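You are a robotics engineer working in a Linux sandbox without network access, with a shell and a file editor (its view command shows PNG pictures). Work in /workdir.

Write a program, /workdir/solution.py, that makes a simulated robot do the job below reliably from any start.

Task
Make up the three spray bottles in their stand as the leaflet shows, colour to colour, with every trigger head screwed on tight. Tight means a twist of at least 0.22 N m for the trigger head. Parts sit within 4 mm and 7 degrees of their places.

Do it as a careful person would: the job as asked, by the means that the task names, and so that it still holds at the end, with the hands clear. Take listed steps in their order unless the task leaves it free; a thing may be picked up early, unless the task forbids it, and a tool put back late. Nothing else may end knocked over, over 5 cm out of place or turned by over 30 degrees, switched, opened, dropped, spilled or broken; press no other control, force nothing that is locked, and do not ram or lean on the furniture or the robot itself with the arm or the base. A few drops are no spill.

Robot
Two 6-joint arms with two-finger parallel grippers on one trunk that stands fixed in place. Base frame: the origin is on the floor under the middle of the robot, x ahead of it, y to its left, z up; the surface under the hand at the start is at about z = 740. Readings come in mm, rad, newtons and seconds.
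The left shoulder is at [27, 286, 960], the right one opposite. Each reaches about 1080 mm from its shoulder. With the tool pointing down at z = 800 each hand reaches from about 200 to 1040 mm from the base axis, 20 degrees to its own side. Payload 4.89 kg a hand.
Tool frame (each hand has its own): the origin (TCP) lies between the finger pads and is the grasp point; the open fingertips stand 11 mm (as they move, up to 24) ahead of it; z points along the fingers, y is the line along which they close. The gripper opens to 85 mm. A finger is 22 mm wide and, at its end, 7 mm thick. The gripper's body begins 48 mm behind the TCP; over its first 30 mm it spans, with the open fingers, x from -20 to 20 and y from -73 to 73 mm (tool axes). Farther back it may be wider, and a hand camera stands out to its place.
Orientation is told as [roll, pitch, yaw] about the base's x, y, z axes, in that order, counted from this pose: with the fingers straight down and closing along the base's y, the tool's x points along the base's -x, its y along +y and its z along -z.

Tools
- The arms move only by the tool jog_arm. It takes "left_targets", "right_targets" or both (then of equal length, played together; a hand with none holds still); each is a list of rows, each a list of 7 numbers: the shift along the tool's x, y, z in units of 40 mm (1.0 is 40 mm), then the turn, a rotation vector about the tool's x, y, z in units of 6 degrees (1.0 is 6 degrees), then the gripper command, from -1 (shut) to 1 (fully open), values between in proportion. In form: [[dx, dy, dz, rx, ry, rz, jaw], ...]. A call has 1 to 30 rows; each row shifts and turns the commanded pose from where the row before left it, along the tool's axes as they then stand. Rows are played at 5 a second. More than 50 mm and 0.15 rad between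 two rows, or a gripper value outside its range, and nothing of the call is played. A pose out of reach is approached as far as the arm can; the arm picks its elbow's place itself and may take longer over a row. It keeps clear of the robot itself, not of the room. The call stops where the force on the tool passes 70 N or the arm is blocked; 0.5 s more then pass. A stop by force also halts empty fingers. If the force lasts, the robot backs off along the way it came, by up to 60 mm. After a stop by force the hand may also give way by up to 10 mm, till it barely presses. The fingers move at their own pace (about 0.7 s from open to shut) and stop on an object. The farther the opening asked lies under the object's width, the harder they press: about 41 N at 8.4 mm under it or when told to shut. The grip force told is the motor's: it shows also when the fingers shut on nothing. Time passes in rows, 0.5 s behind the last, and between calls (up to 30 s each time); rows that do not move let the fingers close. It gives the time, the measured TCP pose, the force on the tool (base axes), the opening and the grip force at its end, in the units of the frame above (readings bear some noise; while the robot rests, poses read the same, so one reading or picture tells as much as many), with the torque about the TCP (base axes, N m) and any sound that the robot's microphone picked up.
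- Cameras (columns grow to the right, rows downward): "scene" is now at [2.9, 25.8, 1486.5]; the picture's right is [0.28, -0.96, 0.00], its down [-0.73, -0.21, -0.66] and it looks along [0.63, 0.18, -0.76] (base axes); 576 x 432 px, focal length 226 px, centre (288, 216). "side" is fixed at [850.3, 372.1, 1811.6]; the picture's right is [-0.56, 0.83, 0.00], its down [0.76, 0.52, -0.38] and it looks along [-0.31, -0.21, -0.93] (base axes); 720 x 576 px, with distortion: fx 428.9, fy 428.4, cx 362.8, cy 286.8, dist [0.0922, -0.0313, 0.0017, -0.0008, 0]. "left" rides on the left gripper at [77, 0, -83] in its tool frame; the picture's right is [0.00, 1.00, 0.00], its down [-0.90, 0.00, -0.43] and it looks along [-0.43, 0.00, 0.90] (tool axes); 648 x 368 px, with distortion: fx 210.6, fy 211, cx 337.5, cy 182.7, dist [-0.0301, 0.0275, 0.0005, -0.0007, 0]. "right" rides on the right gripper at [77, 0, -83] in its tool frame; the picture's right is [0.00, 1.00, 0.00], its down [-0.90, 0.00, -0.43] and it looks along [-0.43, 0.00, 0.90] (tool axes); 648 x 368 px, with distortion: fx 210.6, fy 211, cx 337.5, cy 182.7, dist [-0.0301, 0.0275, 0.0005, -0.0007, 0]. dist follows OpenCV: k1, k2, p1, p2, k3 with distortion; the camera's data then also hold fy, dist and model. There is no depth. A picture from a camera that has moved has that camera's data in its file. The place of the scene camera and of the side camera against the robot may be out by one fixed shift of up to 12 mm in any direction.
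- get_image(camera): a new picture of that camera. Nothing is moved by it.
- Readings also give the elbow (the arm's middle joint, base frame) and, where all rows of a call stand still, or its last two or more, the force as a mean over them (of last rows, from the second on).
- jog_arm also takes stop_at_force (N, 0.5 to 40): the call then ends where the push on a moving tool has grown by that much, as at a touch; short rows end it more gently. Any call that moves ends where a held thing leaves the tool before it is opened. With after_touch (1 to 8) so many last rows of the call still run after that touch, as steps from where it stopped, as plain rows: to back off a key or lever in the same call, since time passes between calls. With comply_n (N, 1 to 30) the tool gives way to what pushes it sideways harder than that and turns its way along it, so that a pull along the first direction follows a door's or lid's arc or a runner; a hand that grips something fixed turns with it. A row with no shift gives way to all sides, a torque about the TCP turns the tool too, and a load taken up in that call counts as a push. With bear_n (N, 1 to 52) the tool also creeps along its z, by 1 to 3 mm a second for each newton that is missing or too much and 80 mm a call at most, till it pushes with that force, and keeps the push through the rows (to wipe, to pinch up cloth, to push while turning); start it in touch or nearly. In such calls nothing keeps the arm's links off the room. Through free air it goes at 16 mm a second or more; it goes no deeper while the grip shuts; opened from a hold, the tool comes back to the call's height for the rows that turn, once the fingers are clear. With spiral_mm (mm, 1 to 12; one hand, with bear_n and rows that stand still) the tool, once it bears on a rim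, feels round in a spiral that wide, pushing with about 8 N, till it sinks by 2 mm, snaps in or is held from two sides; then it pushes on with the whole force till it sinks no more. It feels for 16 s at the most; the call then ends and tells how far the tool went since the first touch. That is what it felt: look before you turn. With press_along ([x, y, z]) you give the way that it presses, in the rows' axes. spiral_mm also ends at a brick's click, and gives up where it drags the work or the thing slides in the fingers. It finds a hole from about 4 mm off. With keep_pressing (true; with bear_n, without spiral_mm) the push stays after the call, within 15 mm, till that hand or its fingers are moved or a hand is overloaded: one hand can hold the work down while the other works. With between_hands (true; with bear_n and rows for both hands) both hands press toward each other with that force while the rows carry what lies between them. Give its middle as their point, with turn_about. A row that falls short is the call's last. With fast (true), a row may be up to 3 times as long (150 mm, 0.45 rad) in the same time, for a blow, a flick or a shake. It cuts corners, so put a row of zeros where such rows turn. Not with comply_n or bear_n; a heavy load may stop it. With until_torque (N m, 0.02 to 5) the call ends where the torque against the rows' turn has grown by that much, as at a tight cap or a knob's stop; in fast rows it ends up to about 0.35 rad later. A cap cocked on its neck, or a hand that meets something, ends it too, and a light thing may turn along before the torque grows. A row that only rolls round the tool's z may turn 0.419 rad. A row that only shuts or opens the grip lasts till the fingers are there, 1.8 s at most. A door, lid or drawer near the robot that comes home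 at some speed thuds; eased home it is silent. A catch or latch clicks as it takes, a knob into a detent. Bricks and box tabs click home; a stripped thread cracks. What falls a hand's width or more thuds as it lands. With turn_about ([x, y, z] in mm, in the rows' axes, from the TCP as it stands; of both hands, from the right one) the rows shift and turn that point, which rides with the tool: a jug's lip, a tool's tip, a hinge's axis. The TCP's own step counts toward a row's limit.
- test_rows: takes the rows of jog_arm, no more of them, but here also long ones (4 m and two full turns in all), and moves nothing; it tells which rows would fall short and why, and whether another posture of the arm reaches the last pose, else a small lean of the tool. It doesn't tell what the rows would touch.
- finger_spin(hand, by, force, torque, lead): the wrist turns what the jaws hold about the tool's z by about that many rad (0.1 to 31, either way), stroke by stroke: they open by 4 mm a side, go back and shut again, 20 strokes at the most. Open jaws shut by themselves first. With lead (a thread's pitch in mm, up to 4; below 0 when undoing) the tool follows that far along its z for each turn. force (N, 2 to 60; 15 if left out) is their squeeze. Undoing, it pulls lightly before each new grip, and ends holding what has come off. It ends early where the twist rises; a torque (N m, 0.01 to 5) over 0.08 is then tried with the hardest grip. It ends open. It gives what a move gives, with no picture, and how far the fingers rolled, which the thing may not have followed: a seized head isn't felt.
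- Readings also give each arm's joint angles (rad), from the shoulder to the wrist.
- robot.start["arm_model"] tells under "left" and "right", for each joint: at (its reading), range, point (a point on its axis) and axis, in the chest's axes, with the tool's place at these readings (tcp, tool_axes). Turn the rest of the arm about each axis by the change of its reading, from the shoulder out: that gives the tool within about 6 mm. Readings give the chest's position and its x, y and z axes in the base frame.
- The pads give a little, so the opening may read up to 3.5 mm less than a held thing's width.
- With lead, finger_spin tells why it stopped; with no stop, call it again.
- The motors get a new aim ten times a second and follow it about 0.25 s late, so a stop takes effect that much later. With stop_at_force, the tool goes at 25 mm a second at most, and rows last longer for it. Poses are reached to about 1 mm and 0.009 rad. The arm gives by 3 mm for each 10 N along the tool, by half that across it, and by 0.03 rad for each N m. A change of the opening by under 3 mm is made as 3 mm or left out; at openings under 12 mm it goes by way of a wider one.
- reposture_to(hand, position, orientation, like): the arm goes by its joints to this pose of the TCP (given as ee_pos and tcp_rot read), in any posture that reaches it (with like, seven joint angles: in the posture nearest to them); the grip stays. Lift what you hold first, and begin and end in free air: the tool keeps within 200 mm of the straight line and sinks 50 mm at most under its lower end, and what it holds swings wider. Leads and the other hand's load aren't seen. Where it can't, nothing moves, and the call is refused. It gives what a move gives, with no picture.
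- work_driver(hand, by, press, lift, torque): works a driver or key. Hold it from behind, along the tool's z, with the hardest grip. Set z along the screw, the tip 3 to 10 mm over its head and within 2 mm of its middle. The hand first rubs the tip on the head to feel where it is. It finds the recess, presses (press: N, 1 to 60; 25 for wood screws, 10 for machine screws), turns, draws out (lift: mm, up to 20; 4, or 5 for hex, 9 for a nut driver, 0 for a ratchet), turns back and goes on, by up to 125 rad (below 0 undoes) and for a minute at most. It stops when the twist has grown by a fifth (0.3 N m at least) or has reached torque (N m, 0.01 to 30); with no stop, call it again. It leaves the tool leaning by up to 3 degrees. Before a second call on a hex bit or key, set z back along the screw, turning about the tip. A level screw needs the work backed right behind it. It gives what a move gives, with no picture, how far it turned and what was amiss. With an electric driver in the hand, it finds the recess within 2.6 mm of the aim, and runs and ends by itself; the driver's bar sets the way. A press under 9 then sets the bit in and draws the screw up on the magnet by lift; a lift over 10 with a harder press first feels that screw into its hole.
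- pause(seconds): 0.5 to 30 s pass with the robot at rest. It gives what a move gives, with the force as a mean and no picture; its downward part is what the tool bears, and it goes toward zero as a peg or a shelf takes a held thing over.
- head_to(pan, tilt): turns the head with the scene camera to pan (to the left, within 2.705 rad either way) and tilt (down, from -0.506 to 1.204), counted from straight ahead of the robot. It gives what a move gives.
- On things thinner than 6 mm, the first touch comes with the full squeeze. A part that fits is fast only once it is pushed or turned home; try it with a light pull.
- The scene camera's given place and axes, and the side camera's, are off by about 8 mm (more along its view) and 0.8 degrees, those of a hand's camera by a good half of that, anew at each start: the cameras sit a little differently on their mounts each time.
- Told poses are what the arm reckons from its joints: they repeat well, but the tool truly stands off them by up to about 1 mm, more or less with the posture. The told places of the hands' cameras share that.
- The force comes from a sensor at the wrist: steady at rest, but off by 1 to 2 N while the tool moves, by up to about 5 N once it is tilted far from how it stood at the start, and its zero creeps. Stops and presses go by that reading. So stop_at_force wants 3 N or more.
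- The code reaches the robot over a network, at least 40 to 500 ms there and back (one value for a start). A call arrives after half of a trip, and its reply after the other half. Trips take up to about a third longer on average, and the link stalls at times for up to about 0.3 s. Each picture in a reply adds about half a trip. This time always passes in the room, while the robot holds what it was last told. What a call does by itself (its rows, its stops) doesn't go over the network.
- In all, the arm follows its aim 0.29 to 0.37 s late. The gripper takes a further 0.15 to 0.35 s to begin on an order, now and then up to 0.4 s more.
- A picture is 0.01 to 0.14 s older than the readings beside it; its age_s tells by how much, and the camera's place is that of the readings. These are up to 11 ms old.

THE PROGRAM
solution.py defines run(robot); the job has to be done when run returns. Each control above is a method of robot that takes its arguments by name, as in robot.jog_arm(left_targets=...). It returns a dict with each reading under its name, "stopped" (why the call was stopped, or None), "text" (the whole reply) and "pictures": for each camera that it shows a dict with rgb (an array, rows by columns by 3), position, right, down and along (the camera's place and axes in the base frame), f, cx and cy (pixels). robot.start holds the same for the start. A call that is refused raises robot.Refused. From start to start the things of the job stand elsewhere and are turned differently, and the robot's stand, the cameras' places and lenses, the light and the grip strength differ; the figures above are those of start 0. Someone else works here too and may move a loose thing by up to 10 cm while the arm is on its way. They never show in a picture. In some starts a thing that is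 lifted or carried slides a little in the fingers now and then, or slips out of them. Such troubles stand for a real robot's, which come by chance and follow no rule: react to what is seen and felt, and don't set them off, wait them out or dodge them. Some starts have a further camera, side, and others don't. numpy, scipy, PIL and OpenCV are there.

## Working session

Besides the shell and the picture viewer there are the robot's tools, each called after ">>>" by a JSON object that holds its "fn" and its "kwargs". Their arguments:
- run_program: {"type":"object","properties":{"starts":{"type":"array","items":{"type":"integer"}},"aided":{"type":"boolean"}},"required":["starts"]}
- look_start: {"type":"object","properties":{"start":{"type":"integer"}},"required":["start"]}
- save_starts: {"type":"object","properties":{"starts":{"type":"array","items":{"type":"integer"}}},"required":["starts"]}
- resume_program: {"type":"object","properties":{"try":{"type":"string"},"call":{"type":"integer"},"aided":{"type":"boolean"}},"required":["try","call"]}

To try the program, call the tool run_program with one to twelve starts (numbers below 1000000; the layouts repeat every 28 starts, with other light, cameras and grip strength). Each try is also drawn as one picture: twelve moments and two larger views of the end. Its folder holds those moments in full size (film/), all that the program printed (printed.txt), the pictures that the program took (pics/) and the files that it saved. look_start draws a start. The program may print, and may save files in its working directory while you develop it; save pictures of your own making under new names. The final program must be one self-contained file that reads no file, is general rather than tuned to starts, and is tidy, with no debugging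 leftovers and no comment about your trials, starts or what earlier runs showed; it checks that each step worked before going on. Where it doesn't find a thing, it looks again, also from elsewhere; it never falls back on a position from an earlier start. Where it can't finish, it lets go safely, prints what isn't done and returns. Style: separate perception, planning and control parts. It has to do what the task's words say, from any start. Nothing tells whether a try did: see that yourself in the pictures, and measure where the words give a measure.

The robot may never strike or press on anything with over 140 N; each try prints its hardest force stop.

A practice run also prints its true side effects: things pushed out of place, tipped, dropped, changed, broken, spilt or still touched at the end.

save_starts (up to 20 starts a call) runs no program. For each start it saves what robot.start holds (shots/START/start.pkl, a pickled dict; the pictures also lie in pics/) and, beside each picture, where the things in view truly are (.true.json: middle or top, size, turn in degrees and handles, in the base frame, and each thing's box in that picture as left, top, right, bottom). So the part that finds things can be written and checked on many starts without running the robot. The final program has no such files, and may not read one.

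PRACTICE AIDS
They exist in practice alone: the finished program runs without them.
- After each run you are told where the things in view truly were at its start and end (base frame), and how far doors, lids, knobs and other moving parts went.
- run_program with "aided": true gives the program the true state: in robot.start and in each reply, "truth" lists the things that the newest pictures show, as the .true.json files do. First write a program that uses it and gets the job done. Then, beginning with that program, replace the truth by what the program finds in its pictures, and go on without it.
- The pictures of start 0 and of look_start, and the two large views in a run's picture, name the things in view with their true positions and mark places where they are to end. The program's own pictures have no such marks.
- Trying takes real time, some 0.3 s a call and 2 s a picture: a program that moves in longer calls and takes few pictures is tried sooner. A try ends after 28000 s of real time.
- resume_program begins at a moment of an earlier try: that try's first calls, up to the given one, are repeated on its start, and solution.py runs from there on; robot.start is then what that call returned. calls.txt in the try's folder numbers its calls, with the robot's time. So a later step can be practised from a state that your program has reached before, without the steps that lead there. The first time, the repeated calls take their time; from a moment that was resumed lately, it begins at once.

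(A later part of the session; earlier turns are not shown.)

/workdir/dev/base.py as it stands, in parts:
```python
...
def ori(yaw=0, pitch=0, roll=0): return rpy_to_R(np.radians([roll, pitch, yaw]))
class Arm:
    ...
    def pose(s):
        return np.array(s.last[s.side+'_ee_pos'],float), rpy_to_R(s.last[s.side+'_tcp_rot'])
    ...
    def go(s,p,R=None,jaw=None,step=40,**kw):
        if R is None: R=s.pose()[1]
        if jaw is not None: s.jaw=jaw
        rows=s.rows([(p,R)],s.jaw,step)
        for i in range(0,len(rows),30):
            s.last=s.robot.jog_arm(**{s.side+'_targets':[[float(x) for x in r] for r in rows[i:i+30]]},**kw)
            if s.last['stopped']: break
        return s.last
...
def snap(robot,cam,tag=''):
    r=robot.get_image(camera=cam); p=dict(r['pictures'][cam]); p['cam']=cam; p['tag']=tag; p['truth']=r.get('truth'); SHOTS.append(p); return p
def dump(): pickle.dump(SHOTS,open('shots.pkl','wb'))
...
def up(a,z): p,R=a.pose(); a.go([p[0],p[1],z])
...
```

View /workdir/dev/m1.png

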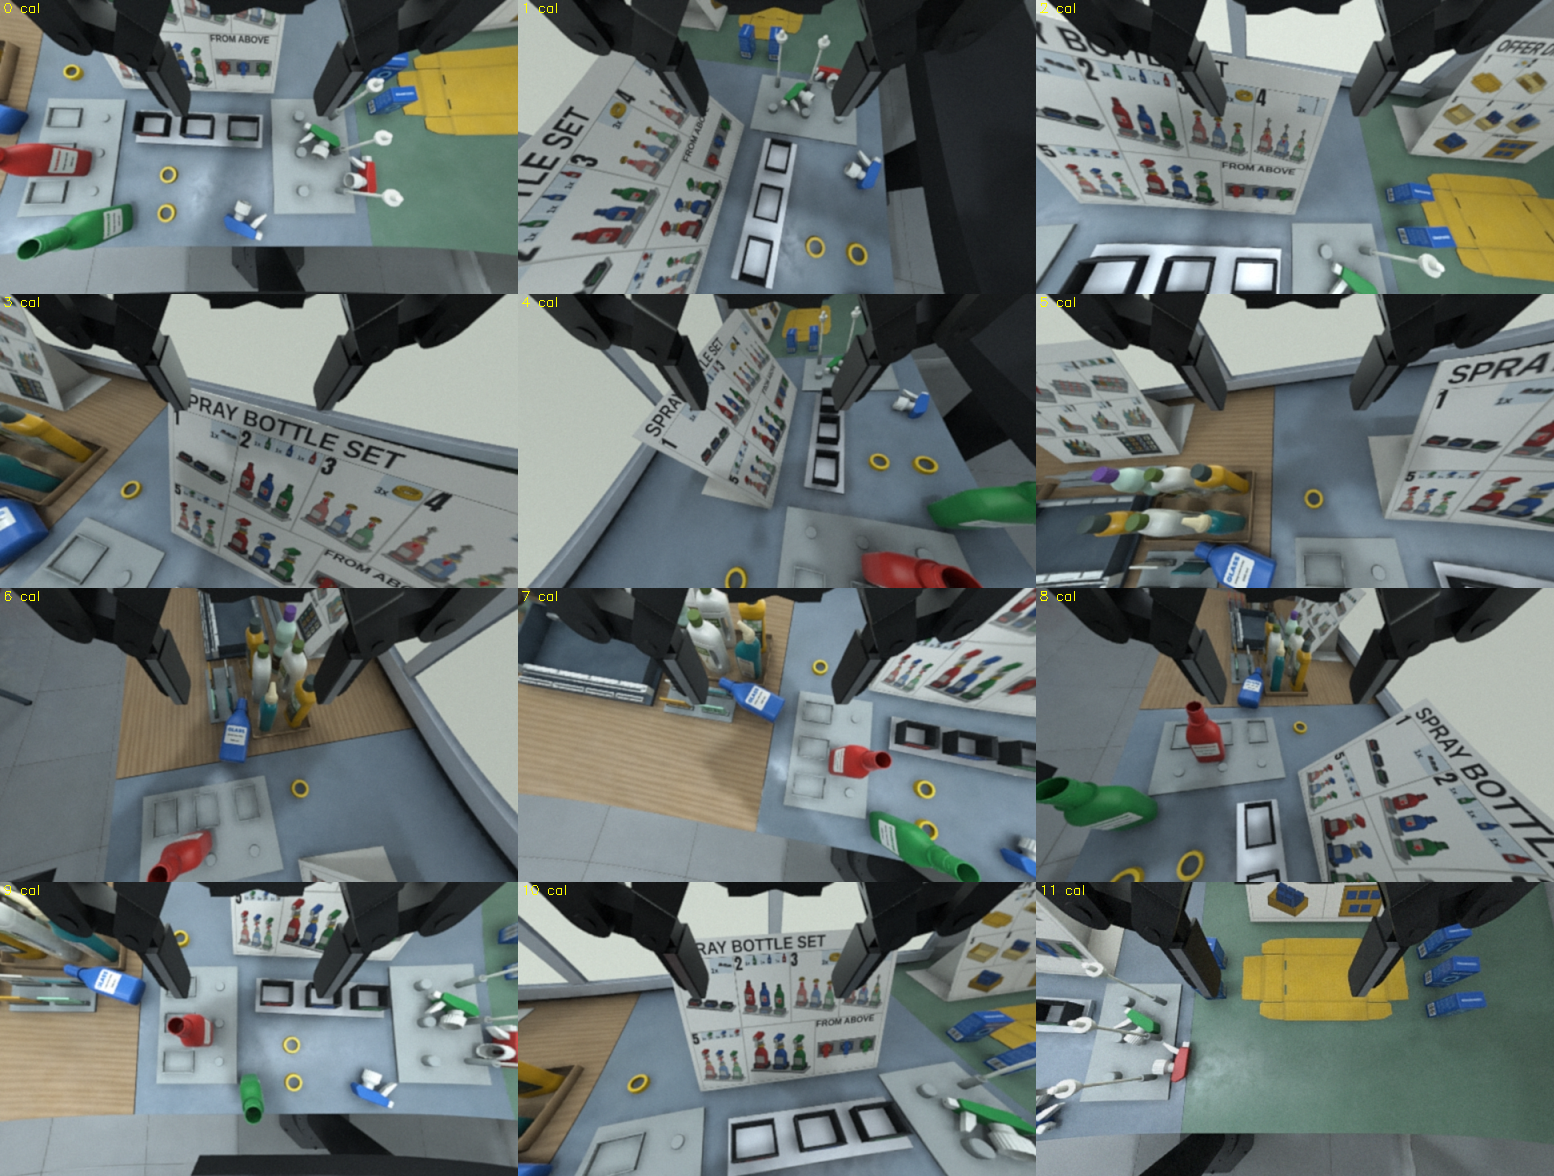

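View /workdir/dev/m.png

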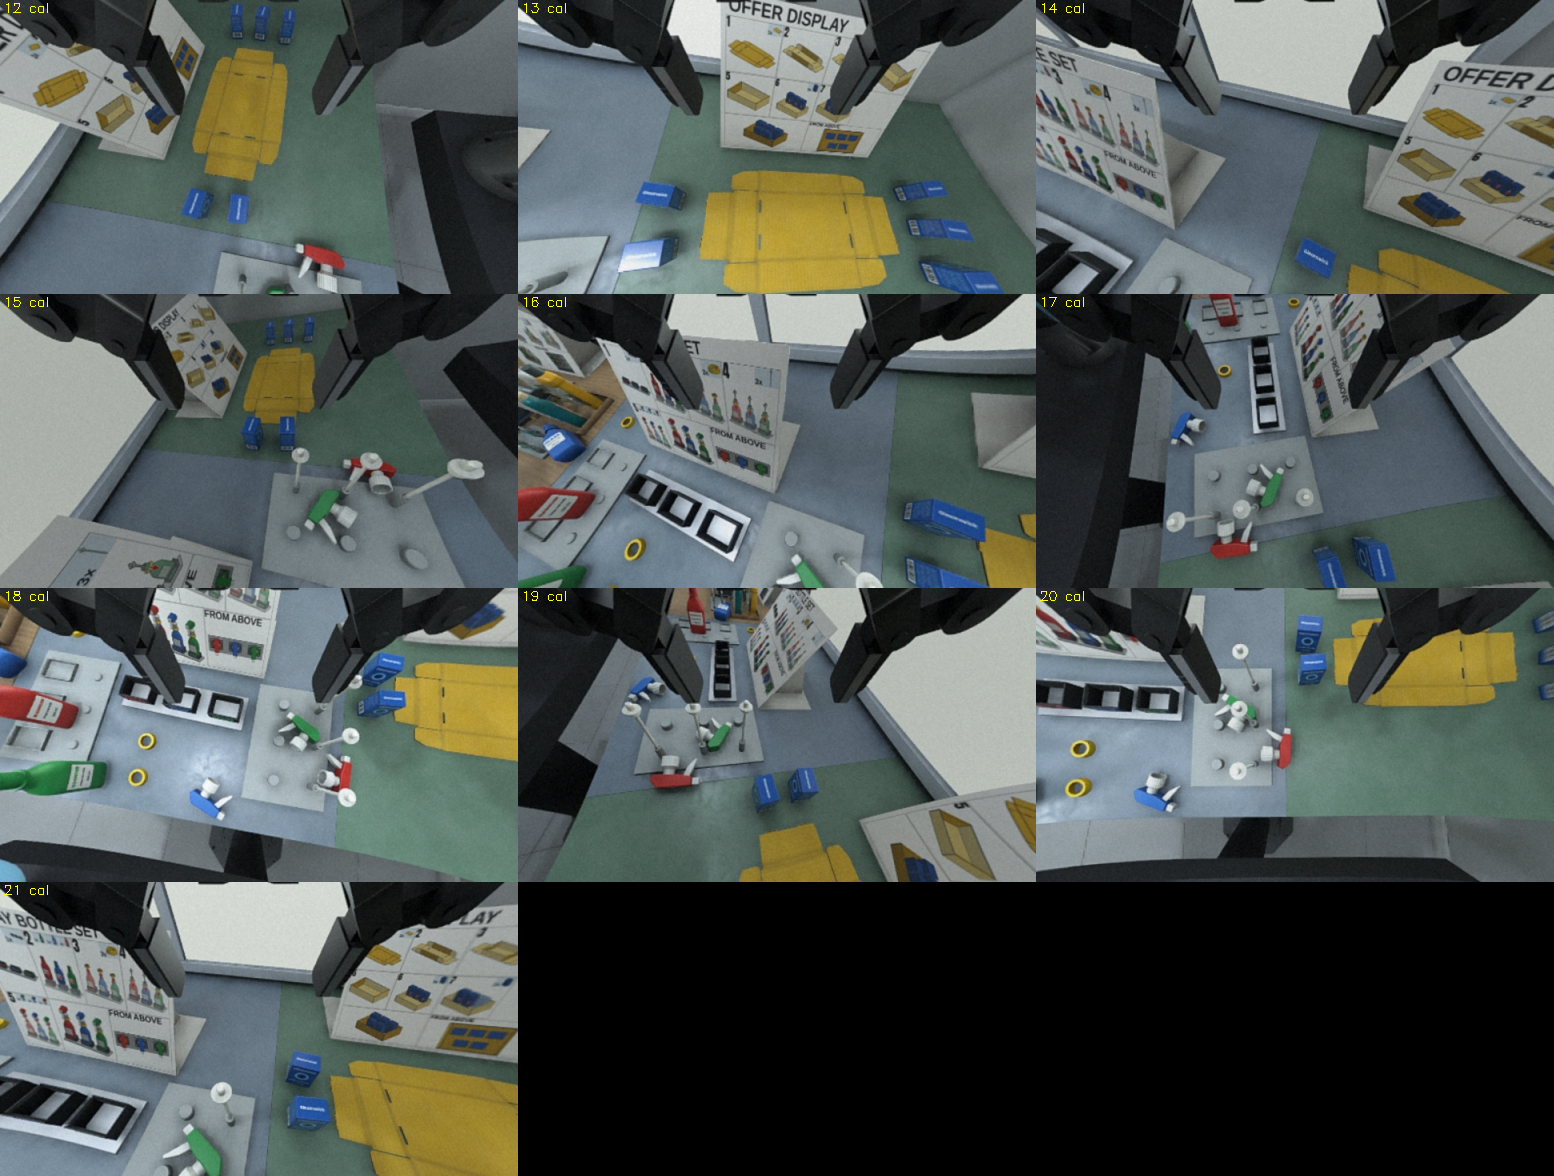

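```bash
cd /workdir; tail -n +62 solution.py | head -60; cp dev/base.py solution.py; cat >> solution.py <<'EOF'
ST={'left':[(470,150,1080,0,15,0),(560,260,1090,-80,10,0),(700,200,1070,0,5,-10),(740,470,1070,15,0,0),(600,560,1080,-80,10,10),(700,720,1080,0,5,10),(580,660,1090,80,10,0),(470,720,1080,10,15,0),(540,380,1080,80,5,-10),(470,440,1070,0,15,0)],
'right':[(470,-330,1080,0,15,0),(580,-200,1090,-80,10,0),(720,-300,1070,0,5,-10),(720,-60,1070,20,0,0),(560,-120,1090,80,10,0),(460,-30,1080,10,15,10),(540,-330,1080,80,0,-10)]}
PARK={'left':(380,760,1150),'right':(380,-700,1150)}
def run(robot):
    A={s:Arm(robot,s) for s in ST}
    a=A['right']; up(a,1120); a.go(PARK['right'],ori())
    for s in ('left','right'):
        a=A[s]; a.last=robot.pause(seconds=0.5); up(a,1100)
        for x,y,z,yaw,pitch,roll in ST[s]:
            R=ori(yaw,pitch,roll); p=np.array([x,y,z],float)
            for k,d in enumerate([(0,0,0),(0,35,0),(30,17,14)]):
                a.go(p+R@np.array(d,float),R)
                q=snap(robot,s,'cal%d'%k); q['opening']=a.last[s+'_opening']; q['tool']=a.pose(); q['joints']=a.last[s+'_joint angles']
                e=np.linalg.norm(a.pose()[0]-p-R@np.array(d,float))
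                if e>6: print('short',s,x,y,k,e)
        a.go(PARK[s],ori())
    dump()
EOF
```

```text
def run(robot):
    L=Arm(robot,'left'); R=Arm(robot,'right')
    up(R,1120); R.go(PARK['right'],ori(0)); L.last=R.last
    for A in (L,R):
        A.last=robot.pause(seconds=0.5); up(A,1090)
        for x,y,z,yaw,pitch,roll in SURVEY[A.side]:
            A.go([x,y,z],ori(yaw,pitch,roll),step=48); snap(robot,A.side,'cal')['opening']=A.last[A.side+'_opening']
            e=np.linalg.norm(A.pose()[0]-[x,y,z])
            if e>3 or A.last['stopped']: print('short',A.side,x,y,e,A.last['stopped'])
        if A is L: A.go(PARK['left'],ori(0),step=48)
    dump()
```

>>> {"fn": "run_program", "kwargs": {"starts": [8,9,11,27,4,22,5,19,12,25], "aided": true}}

```text
start 8: the program ran to its end; ended at 137 s after 110 calls; force stops 0; side effects: none; picture: runs/012_start8/film.png
truly, at the start (base frame, mm): bottle stand middle [549.0, 249.0, 763.0], turned -93.0 degrees; washroom refill bottle middle [458.0, 542.0, 834.0], turned -180.0 degrees; warning collar middle [714.0, 613.0, 745.0], turned -135.0 degrees; dip tube middle [390.0, -100.0, 835.0], turned -90.0 degrees; glass refill bottle middle [587.0, 787.0, 765.0], turned 162.0 degrees; warning collar middle [430.0, 324.0, 745.0], turned 147.0 degrees; dip tube middle [485.0, -100.0, 835.0], turned -90.0 degrees; counter refill bottle middle [326.0, 426.0, 826.0], turned 10.0 degrees; warning collar middle [338.0, 321.0, 745.0], turned 86.0 degrees; dip tube middle [580.0, -100.0, 835.0], turned -90.0 degrees; trigger head middle [429.0, -152.0, 762.0], turned -93.0 degrees; trigger head middle [326.0, 128.0, 757.0], turned 159.0 degrees; trigger head middle [511.0, -53.0, 765.0], turned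 -29.0 degrees; cistern block box middle [610.0, -235.0, 781.0], turned -86.0 degrees; cistern block box middle [700.0, -230.0, 781.0], turned -96.0 degrees; trigger board middle [485.0, -40.0, 764.0], turned -90.0 degrees
truly, at the end (base frame, mm): bottle stand middle [549.0, 249.0, 763.0], turned -93.0 degrees; washroom refill bottle middle [458.0, 542.0, 834.0], turned -180.0 degrees; warning collar middle [714.0, 613.0, 745.0], turned -135.0 degrees; dip tube middle [390.0, -100.0, 835.0], turned -90.0 degrees; glass refill bottle middle [587.0, 787.0, 765.0], turned 162.0 degrees; warning collar middle [430.0, 324.0, 745.0], turned 147.0 degrees; dip tube middle [485.0, -100.0, 835.0], turned -90.0 degrees; counter refill bottle middle [326.0, 426.0, 826.0], turned 10.0 degrees; warning collar middle [338.0, 321.0, 745.0], turned 86.0 degrees; dip tube middle [580.0, -100.0, 835.0], turned -90.0 degrees; trigger head middle [429.0, -152.0, 762.0], turned -93.0 degrees; trigger head middle [326.0, 128.0, 757.0], turned 159.0 degrees; trigger head middle [511.0, -53.0, 765.0], turned -29.0 degrees; bleach ticket middle [536.0, 872.0, 771.0], turned -90.0 degrees; cistern block box middle [560.0, -825.0, 781.0], turned -87.0 degrees; toilet cleaner ticket middle [580.0, 873.0, 771.0], turned -90.0 degrees
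truly, parts that move: yellow display tray right front ear turns from 90 (shut) to 0 (open) degrees: 0 at the start, 0 to 0 on the way, 0 at the end; yellow display tray left front ear turns from 90 (shut) to 0 (open) degrees: 0 at the start, 0 to 0 on the way, 0 at the end; yellow display tray left inner wall turns from 90 (shut) to 0 (open) degrees: 0 at the start, 0 to 0 on the way, 0 at the end; yellow display tray left wall top turns from 90 (shut) to 0 (open) degrees: 0 at the start, 0 to 0 on the way, 0 at the end

start 9: the program ran to its end; ended at 124 s after 110 calls; force stops 0; side effects: none; picture: runs/012_start9/film.png
truly, at the start (base frame, mm): bottle stand middle [641.0, 158.0, 763.0], turned -91.0 degrees; washroom refill bottle middle [535.0, 419.0, 834.0], turned -141.0 degrees; warning collar middle [419.0, 195.0, 745.0], turned 174.0 degrees; dip tube middle [465.0, -207.0, 835.0], turned -86.0 degrees; glass refill bottle middle [455.0, 585.0, 826.0], turned -17.0 degrees; warning collar middle [522.0, 144.0, 745.0], turned -92.0 degrees; dip tube middle [560.0, -200.0, 835.0], turned -86.0 degrees; counter refill bottle middle [665.0, 674.0, 762.0], turned 146.0 degrees; warning collar middle [654.0, 432.0, 753.0], turned 8.0 degrees; dip tube middle [655.0, -193.0, 835.0], turned -86.0 degrees; trigger head middle [647.0, -87.0, 782.0], turned -176.0 degrees; trigger head middle [742.0, -183.0, 760.0], turned 4.0 degrees; trigger head middle [553.0, -94.0, 782.0], turned -176.0 degrees; cistern block box middle [710.0, -335.0, 781.0], turned -86.0 degrees; cistern block box middle [800.0, -330.0, 781.0], turned -96.0 degrees; trigger board middle [556.0, -140.0, 764.0], turned -86.0 degrees
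truly, at the end (base frame, mm): bottle stand middle [641.0, 158.0, 763.0], turned -91.0 degrees; washroom refill bottle middle [535.0, 419.0, 834.0], turned -141.0 degrees; warning collar middle [419.0, 195.0, 745.0], turned 174.0 degrees; dip tube middle [465.0, -207.0, 835.0], turned -86.0 degrees; glass refill bottle middle [455.0, 585.0, 826.0], turned -17.0 degrees; warning collar middle [522.0, 144.0, 745.0], turned -92.0 degrees; dip tube middle [560.0, -200.0, 835.0], turned -86.0 degrees; counter refill bottle middle [665.0, 674.0, 762.0], turned 146.0 degrees; warning collar middle [654.0, 432.0, 753.0], turned 8.0 degrees; dip tube middle [655.0, -193.0, 835.0], turned -86.0 degrees; trigger head middle [647.0, -87.0, 782.0], turned -176.0 degrees; trigger head middle [742.0, -183.0, 760.0], turned 4.0 degrees; trigger head middle [553.0, -94.0, 782.0], turned -176.0 degrees
truly, parts that move: yellow display tray left front ear turns from 90 (shut) to 0 (open) degrees: 0 at the start, 0 to 0 on the way, 0 at the end; yellow display tray left inner wall turns from 90 (shut) to 0 (open) degrees: 0 at the start, 0 to 0 on the way, 0 at the end

start 11: the program ran to its end; ended at 140 s after 110 calls; force stops 0; side effects: none; picture: runs/012_start11/film.png
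truly, at the start (base frame, mm): bottle stand middle [525.0, 111.0, 763.0], turned -93.0 degrees; washroom refill bottle middle [485.0, 455.0, 834.0], turned -90.0 degrees; warning collar middle [360.0, 304.0, 752.0], turned 163.0 degrees; dip tube middle [406.0, -287.0, 835.0], turned -93.0 degrees; glass refill bottle middle [616.0, 195.0, 826.0], turned 91.0 degrees; warning collar middle [587.0, 322.0, 753.0], turned -164.0 degrees; dip tube middle [501.0, -292.0, 835.0], turned -93.0 degrees; counter refill bottle middle [584.0, 640.0, 772.0], turned -154.0 degrees; warning collar middle [347.0, 377.0, 753.0], turned 106.0 degrees; dip tube middle [596.0, -298.0, 835.0], turned -93.0 degrees; trigger head middle [318.0, -314.0, 760.0], turned 174.0 degrees; trigger head middle [402.0, 170.0, 757.0], turned 45.0 degrees; trigger head middle [460.0, -226.0, 765.0], turned 0.0 degrees; cistern block box middle [610.0, -385.0, 781.0], turned -86.0 degrees; spray leaflet middle [767.0, 116.0, 873.0], turned -94.0 degrees; cistern block box middle [700.0, -380.0, 781.0], turned -96.0 degrees
truly, at the end (base frame, mm): bottle stand middle [525.0, 111.0, 763.0], turned -93.0 degrees; washroom refill bottle middle [485.0, 455.0, 834.0], turned -90.0 degrees; warning collar middle [360.0, 304.0, 752.0], turned 163.0 degrees; dip tube middle [406.0, -287.0, 835.0], turned -93.0 degrees; glass refill bottle middle [616.0, 195.0, 826.0], turned 91.0 degrees; warning collar middle [587.0, 322.0, 753.0], turned -164.0 degrees; dip tube middle [501.0, -292.0, 835.0], turned -93.0 degrees; counter refill bottle middle [584.0, 640.0, 772.0], turned -154.0 degrees; warning collar middle [347.0, 377.0, 753.0], turned 106.0 degrees; dip tube middle [596.0, -298.0, 835.0],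 turned -93.0 degrees; trigger head middle [318.0, -314.0, 760.0], turned 174.0 degrees; trigger head middle [402.0, 170.0, 757.0], turned 45.0 degrees; trigger head middle [460.0, -226.0, 765.0], turned 0.0 degrees; bleach ticket middle [532.0, 722.0, 771.0], turned -90.0 degrees; bathroom cleaner ticket middle [536.0, 818.0, 771.0], turned -90.0 degrees; toilet cleaner ticket middle [584.0, 722.0, 771.0], turned -90.0 degrees
truly, parts that move: yellow display tray front wall turns from 90 (shut) to 0 (open) degrees: 0 at the start, 0 to 0 on the way, 0 at the end; yellow display tray left inner wall turns from 90 (shut) to 0 (open) degrees: 0 at the start, 0 to 0 on the way, 0 at the end

start 27: the program ran to its end; ended at 103 s after 110 calls; force stops 0; side effects: none; picture: runs/012_start27/film.png
truly, at the start (base frame, mm): bottle stand middle [499.0, 228.0, 763.0], turned -91.0 degrees; washroom refill bottle middle [435.0, 555.0, 834.0], turned -90.0 degrees; warning collar middle [398.0, 172.0, 745.0], turned -81.0 degrees; dip tube middle [309.0, -173.0, 835.0], turned -96.0 degrees; glass refill bottle middle [687.0, 460.0, 773.0], turned -122.0 degrees; warning collar middle [401.0, 264.0, 745.0], turned 66.0 degrees; dip tube middle [403.0, -184.0, 835.0], turned -96.0 degrees; counter refill bottle middle [400.0, 726.0, 762.0], turned -149.0 degrees; warning collar middle [253.0, 461.0, 745.0], turned -82.0 degrees; dip tube middle [498.0, -194.0, 835.0], turned -96.0 degrees; trigger head middle [593.0, -166.0, 760.0], turned -31.0 degrees; trigger head middle [270.0, 6.0, 759.0], turned 84.0 degrees; trigger head middle [438.0, -98.0, 782.0], turned -168.0 degrees; cistern block box middle [560.0, -285.0, 781.0], turned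 -86.0 degrees; cistern block box middle [650.0, -280.0, 781.0], turned -96.0 degrees; yellow display tray left inner wall middle [605.0, -381.0, 741.0], turned to 0.0 degrees (shut 90.0, open 0.0)
truly, at the end (base frame, mm): bottle stand middle [499.0, 228.0, 763.0], turned -91.0 degrees; washroom refill bottle middle [435.0, 555.0, 834.0], turned -90.0 degrees; warning collar middle [398.0, 172.0, 745.0], turned -81.0 degrees; dip tube middle [309.0, -173.0, 835.0], turned -96.0 degrees; glass refill bottle middle [687.0, 460.0, 773.0], turned -122.0 degrees; warning collar middle [401.0, 264.0, 745.0], turned 66.0 degrees; dip tube middle [403.0, -184.0, 835.0], turned -96.0 degrees; counter refill bottle middle [400.0, 726.0, 762.0], turned -149.0 degrees; warning collar middle [253.0, 461.0, 745.0], turned -82.0 degrees; dip tube middle [498.0, -194.0, 835.0], turned -96.0 degrees; trigger head middle [593.0, -166.0, 760.0], turned -31.0 degrees; trigger head middle [270.0, 6.0, 759.0], turned 84.0 degrees; trigger head middle [438.0, -98.0, 782.0], turned -168.0 degrees; bleach ticket middle [486.0, 822.0, 771.0], turned -90.0 degrees; toilet cleaner ticket middle [534.0, 822.0, 771.0], turned -90.0 degrees; small floor cleaner bottle middle [616.0, 840.0, 829.0], turned -100.0 degrees
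truly, parts that move: yellow display tray left inner wall turns from 90 (shut) to 0 (open) degrees: 0 at the start, 0 to 0 on the way, 0 at the end; yellow display tray right front ear turns from 90 (shut) to 0 (open) degrees: 0 at the start, 0 to 0 on the way, 0 at the end; yellow display tray front wall turns from 90 (shut) to 0 (open) degrees: 0 at the start, 0 to 0 on the way, 0 at the end; yellow display tray left front ear turns from 90 (shut) to 0 (open) degrees: 0 at the start, 0 to 0 on the way, 0 at the end

start 4: the program ran to its end; ended at 139 s after 110 calls; force stops 0; side effects: none; picture: runs/012_start4/film.png
truly, at the start (base frame, mm): bottle stand middle [511.0, 39.0, 763.0], turned -46.0 degrees; washroom refill bottle middle [535.0, 405.0, 834.0], turned -90.0 degrees; warning collar middle [651.0, 250.0, 751.0], turned -178.0 degrees; dip tube middle [440.0, -300.0, 835.0], turned -90.0 degrees; glass refill bottle middle [758.0, 318.0, 826.0], turned 113.0 degrees; warning collar middle [631.0, 469.0, 751.0], turned 32.0 degrees; dip tube middle [535.0, -300.0, 835.0], turned -90.0 degrees; counter refill bottle middle [338.0, 576.0, 772.0], turned 17.0 degrees; warning collar middle [438.0, 235.0, 745.0], turned 169.0 degrees; dip tube middle [630.0, -300.0, 835.0], turned -90.0 degrees; trigger head middle [729.0, -328.0, 759.0], turned 46.0 degrees; trigger head middle [385.0, -169.0, 762.0], turned -169.0 degrees; trigger head middle [535.0, -194.0, 782.0], turned 180.0 degrees; cistern block box middle [660.0, -435.0, 781.0], turned -86.0 degrees; cistern block box middle [750.0, -430.0, 781.0], turned -96.0 degrees; yellow display tray left inner wall middle [705.0, -531.0, 741.0], turned to 0.0 degrees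 (shut 90.0, open 0.0)
truly, at the end (base frame, mm): bottle stand middle [511.0, 39.0, 763.0], turned -46.0 degrees; washroom refill bottle middle [535.0, 405.0, 834.0], turned -90.0 degrees; warning collar middle [651.0, 250.0, 751.0], turned -178.0 degrees; dip tube middle [440.0, -300.0, 835.0], turned -90.0 degrees; glass refill bottle middle [758.0, 318.0, 826.0], turned 113.0 degrees; warning collar middle [631.0, 469.0, 751.0], turned 32.0 degrees; dip tube middle [535.0, -300.0, 835.0], turned -90.0 degrees; counter refill bottle middle [338.0, 576.0, 772.0], turned 17.0 degrees; warning collar middle [438.0, 235.0, 745.0], turned 169.0 degrees; dip tube middle [630.0, -300.0, 835.0], turned -90.0 degrees; trigger head middle [729.0, -328.0, 759.0], turned 46.0 degrees; trigger head middle [385.0, -169.0, 762.0], turned -169.0 degrees; trigger head middle [535.0, -194.0, 782.0], turned 180.0 degrees; bathroom cleaner ticket middle [586.0, 768.0, 771.0], turned -90.0 degrees; bleach ticket middle [586.0, 672.0, 771.0], turned -90.0 degrees
truly, parts that move: yellow display tray left inner wall turns from 90 (shut) to 0 (open) degrees: 0 at the start, 0 to 0 on the way, 0 at the end; yellow display tray front wall turns from 90 (shut) to 0 (open) degrees: 0 at the start, 0 to 0 on the way, 0 at the end; yellow display tray left front ear turns from 90 (shut) to 0 (open) degrees: 0 at the start, 0 to 0 on the way, 0 at the end

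start 22: the program ran to its end; ended at 111 s after 110 calls; force stops 0; side effects: none; picture: runs/012_start22/film.png
truly, at the start (base frame, mm): bottle stand middle [583.0, 105.0, 763.0], turned -88.0 degrees; washroom refill bottle middle [574.0, 448.0, 834.0], turned -87.0 degrees; warning collar middle [473.0, -23.0, 745.0], turned 55.0 degrees; dip tube middle [510.0, -293.0, 835.0], turned -87.0 degrees; glass refill bottle middle [826.0, 465.0, 826.0], turned 88.0 degrees; warning collar middle [732.0, 462.0, 751.0], turned -78.0 degrees; dip tube middle [605.0, -288.0, 835.0], turned -87.0 degrees; counter refill bottle middle [496.0, 178.0, 762.0], turned 17.0 degrees; warning collar middle [693.0, 292.0, 750.0], turned 31.0 degrees; dip tube middle [700.0, -283.0, 835.0], turned -87.0 degrees; trigger head middle [795.0, -198.0, 757.0], turned 3.0 degrees; trigger head middle [456.0, -171.0, 762.0], turned 140.0 degrees; trigger head middle [599.0, -182.0, 782.0], turned -177.0 degrees; cistern block box middle [710.0, -385.0, 781.0], turned -86.0 degrees; spray leaflet middle [872.0, 98.0, 873.0], turned -91.0 degrees; cistern block box middle [800.0, -380.0, 781.0], turned -96.0 degrees
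truly, at the end (base frame, mm): bottle stand middle [583.0, 105.0, 763.0], turned -88.0 degrees; washroom refill bottle middle [574.0, 448.0, 834.0], turned -87.0 degrees; warning collar middle [473.0, -23.0, 745.0], turned 55.0 degrees; dip tube middle [510.0, -293.0, 835.0], turned -87.0 degrees; glass refill bottle middle [826.0, 465.0, 826.0], turned 88.0 degrees; warning collar middle [732.0, 462.0, 751.0], turned -78.0 degrees; dip tube middle [605.0, -288.0, 835.0], turned -87.0 degrees; counter refill bottle middle [496.0, 178.0, 762.0], turned 17.0 degrees; warning collar middle [693.0, 292.0, 750.0], turned 31.0 degrees; dip tube middle [700.0, -283.0, 835.0], turned -87.0 degrees; trigger head middle [795.0, -198.0, 757.0], turned 3.0 degrees; trigger head middle [456.0, -171.0, 762.0], turned 140.0 degrees; trigger head middle [599.0, -182.0, 782.0], turned -177.0 degrees
truly, parts that move: yellow display tray left front ear turns from 90 (shut) to 0 (open) degrees: 0 at the start, 0 to 0 on the way, 0 at the end

start 5: the program ran to its end; ended at 120 s after 110 calls; force stops 0; side effects: none; picture: runs/012_start5/film.png
truly, at the start (base frame, mm): bottle stand middle [509.0, 220.0, 763.0], turned -92.0 degrees; washroom refill bottle middle [435.0, 555.0, 834.0], turned -90.0 degrees; warning collar middle [276.0, 538.0, 751.0], turned -93.0 degrees; dip tube middle [343.0, -193.0, 835.0], turned -89.0 degrees; glass refill bottle middle [571.0, 471.0, 834.0], turned -32.0 degrees; warning collar middle [278.0, 421.0, 751.0], turned -162.0 degrees; dip tube middle [438.0, -190.0, 835.0], turned -89.0 degrees; counter refill bottle middle [364.0, 195.0, 826.0], turned 172.0 degrees; warning collar middle [271.0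, 606.0, 750.0], turned -78.0 degrees; dip tube middle [533.0, -188.0, 835.0], turned -89.0 degrees; trigger head middle [633.0, -171.0, 757.0], turned -29.0 degrees; trigger head middle [295.0, -31.0, 762.0], turned 115.0 degrees; trigger head middle [436.0, -84.0, 782.0], turned -179.0 degrees; spray leaflet middle [734.0, 173.0, 873.0], turned -98.0 degrees; cistern block box middle [560.0, -285.0, 781.0], turned -86.0 degrees; cistern block box middle [650.0, -280.0, 781.0], turned -96.0 degrees
truly, at the end (base frame, mm): bottle stand middle [509.0, 220.0, 763.0], turned -92.0 degrees; washroom refill bottle middle [435.0, 555.0, 834.0], turned -90.0 degrees; warning collar middle [276.0, 538.0, 751.0], turned -93.0 degrees; dip tube middle [343.0, -193.0, 835.0], turned -89.0 degrees; glass refill bottle middle [571.0, 471.0, 834.0], turned -32.0 degrees; warning collar middle [278.0, 421.0, 751.0], turned -162.0 degrees; dip tube middle [438.0, -190.0, 835.0], turned -89.0 degrees; counter refill bottle middle [364.0, 195.0, 826.0], turned 172.0 degrees; warning collar middle [271.0, 606.0, 750.0], turned -78.0 degrees; dip tube middle [533.0, -188.0, 835.0], turned -89.0 degrees; trigger head middle [633.0, -171.0, 757.0], turned -29.0 degrees; trigger head middle [295.0, -31.0, 762.0], turned 115.0 degrees; trigger head middle [436.0, -84.0, 782.0], turned -179.0 degrees; bleach ticket middle [486.0, 822.0, 771.0], turned -90.0 degrees; toilet cleaner ticket middle [534.0, 822.0, 771.0], turned -90.0 degrees; small floor cleaner bottle middle [616.0, 840.0, 829.0], turned -100.0 degrees
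truly, parts that move: yellow display tray right front ear turns from 90 (shut) to 0 (open) degrees: 0 at the start, 0 to 0 on the way, 0 at the end; yellow display tray left front ear turns from 90 (shut) to 0 (open) degrees: 0 at the start, 0 to 0 on the way, 0 at the end; yellow display tray left inner wall turns from 90 (shut) to 0 (open) degrees: 0 at the start, 0 to 0 on the way, 0 at the end

start 19: the program ran to its end; ended at 140 s after 110 calls; force stops 0; side effects: none; picture: runs/012_start19/film.png
truly, at the start (base frame, mm): bottle stand middle [615.0, 67.0, 763.0], turned -91.0 degrees; washroom refill bottle middle [585.0, 405.0, 834.0], turned -90.0 degrees; warning collar middle [497.0, -14.0, 745.0], turned 172.0 degrees; dip tube middle [490.0, -300.0, 835.0], turned -90.0 degrees; glass refill bottle middle [845.0, 321.0, 826.0], turned -99.0 degrees; warning collar middle [719.0, 209.0, 745.0], turned 97.0 degrees; dip tube middle [585.0, -300.0, 835.0], turned -90.0 degrees; counter refill bottle middle [470.0, 138.0, 826.0], turned -166.0 degrees; warning collar middle [425.0, 284.0, 751.0], turned 118.0 degrees; dip tube middle [680.0, -300.0, 835.0], turned -90.0 degrees; trigger head middle [665.0, -158.0, 765.0], turned -74.0 degrees; trigger head middle [574.0, -372.0, 760.0], turned -90.0 degrees; trigger head middle [585.0, -193.0, 782.0], turned -180.0 degrees; cistern block box middle [710.0, -435.0, 781.0], turned -86.0 degrees; yellow display tray left front ear middle [661.0, -589.0, 741.0], turned to 0.0 degrees (shut 90.0, open 0.0); cistern block box middle [800.0, -430.0, 781.0], turned -96.0 degrees
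truly, at the end (base frame, mm): bottle stand middle [615.0, 67.0, 763.0], turned -91.0 degrees; washroom refill bottle middle [585.0, 405.0, 834.0], turned -90.0 degrees; warning collar middle [497.0, -14.0, 745.0], turned 172.0 degrees; dip tube middle [490.0, -300.0, 835.0], turned -90.0 degrees; glass refill bottle middle [845.0, 321.0, 826.0], turned -99.0 degrees; warning collar middle [719.0, 209.0, 745.0], turned 97.0 degrees; dip tube middle [585.0, -300.0, 835.0], turned -90.0 degrees; counter refill bottle middle [470.0, 138.0, 826.0], turned -166.0 degrees; warning collar middle [425.0, 284.0, 751.0], turned 118.0 degrees; dip tube middle [680.0, -300.0, 835.0], turned -90.0 degrees; trigger head middle [665.0, -158.0, 765.0], turned -74.0 degrees; trigger head middle [574.0, -372.0, 760.0], turned -90.0 degrees; trigger head middle [585.0, -193.0, 782.0], turned -180.0 degrees
truly, parts that move: yellow display tray left front ear turns from 90 (shut) to 0 (open) degrees: 0 at the start, 0 to 0 on the way, 0 at the end

start 12: the program ran to its end; ended at 106 s after 110 calls; force stops 0; side effects: none; picture: runs/012_start12/film.png
truly, at the start (base frame, mm): bottle stand middle [509.0, 214.0, 763.0], turned -93.0 degrees; washroom refill bottle middle [435.0, 555.0, 834.0], turned -90.0 degrees; warning collar middle [329.0, 402.0, 751.0], turned 129.0 degrees; dip tube middle [301.0, -151.0, 835.0], turned -91.0 degrees; glass refill bottle middle [696.0, 515.0, 762.0], turned 126.0 degrees; warning collar middle [278.0, 546.0, 752.0], turned 99.0 degrees; dip tube middle [396.0, -153.0, 835.0], turned -91.0 degrees; counter refill bottle middle [663.0, 578.0, 826.0], turned 18.0 degrees; warning collar middle [359.0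, 205.0, 745.0], turned -106.0 degrees; dip tube middle [491.0, -154.0, 835.0], turned -91.0 degrees; trigger head middle [513.0, -52.0, 782.0], turned 1.0 degrees; trigger head middle [265.0, 42.0, 758.0], turned 63.0 degrees; trigger head middle [438.0, -30.0, 765.0], turned -149.0 degrees; spray leaflet middle [745.0, 158.0, 873.0], turned -107.0 degrees; cistern block box middle [560.0, -285.0, 781.0], turned -86.0 degrees; cistern block box middle [650.0, -280.0, 781.0], turned -96.0 degrees
truly, at the end (base frame, mm): bottle stand middle [509.0, 214.0, 763.0], turned -93.0 degrees; washroom refill bottle middle [435.0, 555.0, 834.0], turned -90.0 degrees; warning collar middle [329.0, 402.0, 751.0], turned 129.0 degrees; dip tube middle [301.0, -151.0, 835.0], turned -91.0 degrees; glass refill bottle middle [696.0, 515.0, 762.0], turned 126.0 degrees; warning collar middle [278.0, 546.0, 752.0], turned 99.0 degrees; dip tube middle [396.0, -153.0, 835.0], turned -91.0 degrees; counter refill bottle middle [663.0, 578.0, 826.0], turned 18.0 degrees; warning collar middle [359.0, 205.0, 745.0], turned -106.0 degrees; dip tube middle [491.0, -154.0, 835.0], turned -91.0 degrees; trigger head middle [513.0, -52.0, 782.0], turned 1.0 degrees; trigger head middle [265.0, 42.0, 758.0], turned 63.0 degrees; trigger head middle [438.0, -30.0, 765.0], turned -149.0 degrees; bleach ticket middle [486.0, 822.0, 771.0], turned -90.0 degrees; toilet cleaner ticket middle [534.0, 822.0, 771.0], turned -90.0 degrees; small floor cleaner bottle middle [616.0, 840.0, 829.0], turned -100.0 degrees
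truly, parts that move: yellow display tray right front ear turns from 90 (shut) to 0 (open) degrees: 0 at the start, 0 to 0 on the way, 0 at the end; yellow display tray left front ear turns from 90 (shut) to 0 (open) degrees: 0 at the start, 0 to 0 on the way, 0 at the end; yellow display tray left inner wall turns from 90 (shut) to 0 (open) degrees: 0 at the start, 0 to 0 on the way, 0 at the end

start 25: the program ran to its end; ended at 147 s after 110 calls; force stops 0; side effects: none; picture: runs/012_start25/film.png
truly, at the start (base frame, mm): bottle stand middle [631.0, 265.0, 763.0], turned 109.0 degrees; washroom refill bottle middle [624.0, 519.0, 834.0], turned -74.0 degrees; warning collar middle [426.0, 634.0, 751.0], turned 147.0 degrees; dip tube middle [466.0, -98.0, 835.0], turned -94.0 degrees; glass refill bottle middle [834.0, 612.0, 762.0], turned -100.0 degrees; warning collar middle [662.0, 680.0, 750.0], turned 31.0 degrees; dip tube middle [561.0, -105.0, 835.0], turned -94.0 degrees; counter refill bottle middle [466.0, 302.0, 826.0], turned 32.0 degrees; warning collar middle [522.0, 707.0, 745.0], turned -72.0 degrees; dip tube middle [656.0, -112.0, 835.0], turned -94.0 degrees; trigger head middle [471.0, 193.0, 757.0], turned 126.0 degrees; trigger head middle [393.0, -17.0, 758.0], turned 176.0 degrees; trigger head middle [569.0, 1.0, 782.0], turned 176.0 degrees; trigger board middle [565.0, -46.0, 764.0], turned -94.0 degrees; cistern block box middle [710.0, -235.0, 781.0], turned -86.0 degrees; spray leaflet middle [865.0, 220.0, 873.0], turned -92.0 degrees
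truly, at the end (base frame, mm): bottle stand middle [631.0, 265.0, 763.0], turned 109.0 degrees; washroom refill bottle middle [624.0, 519.0, 834.0], turned -74.0 degrees; warning collar middle [426.0, 634.0, 751.0], turned 147.0 degrees; dip tube middle [466.0, -98.0, 835.0], turned -94.0 degrees; glass refill bottle middle [834.0, 612.0, 762.0], turned -100.0 degrees; warning collar middle [662.0, 680.0, 750.0], turned 31.0 degrees; dip tube middle [561.0, -105.0, 835.0], turned -94.0 degrees; counter refill bottle middle [466.0, 302.0, 826.0], turned 32.0 degrees; warning collar middle [522.0, 707.0, 745.0], turned -72.0 degrees; dip tube middle [656.0, -112.0, 835.0], turned -94.0 degrees; trigger head middle [471.0, 193.0, 757.0], turned 126.0 degrees; trigger head middle [393.0, -17.0, 758.0], turned 176.0 degrees; trigger head middle [569.0, 1.0, 782.0], turned 176.0 degrees
truly, parts that move: yellow display tray left front ear turns from 90 (shut) to 0 (open) degrees: 0 at the start, 0 to 0 on the way, 0 at the end; yellow display tray front wall turns from 90 (shut) to 0 (open) degrees: 0 at the start, 0 to 0 on the way, 0 at the end; yellow display tray left inner wall turns from 90 (shut) to 0 (open) degrees: 0 at the start, 0 to 0 on the way, 0 at the end
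```

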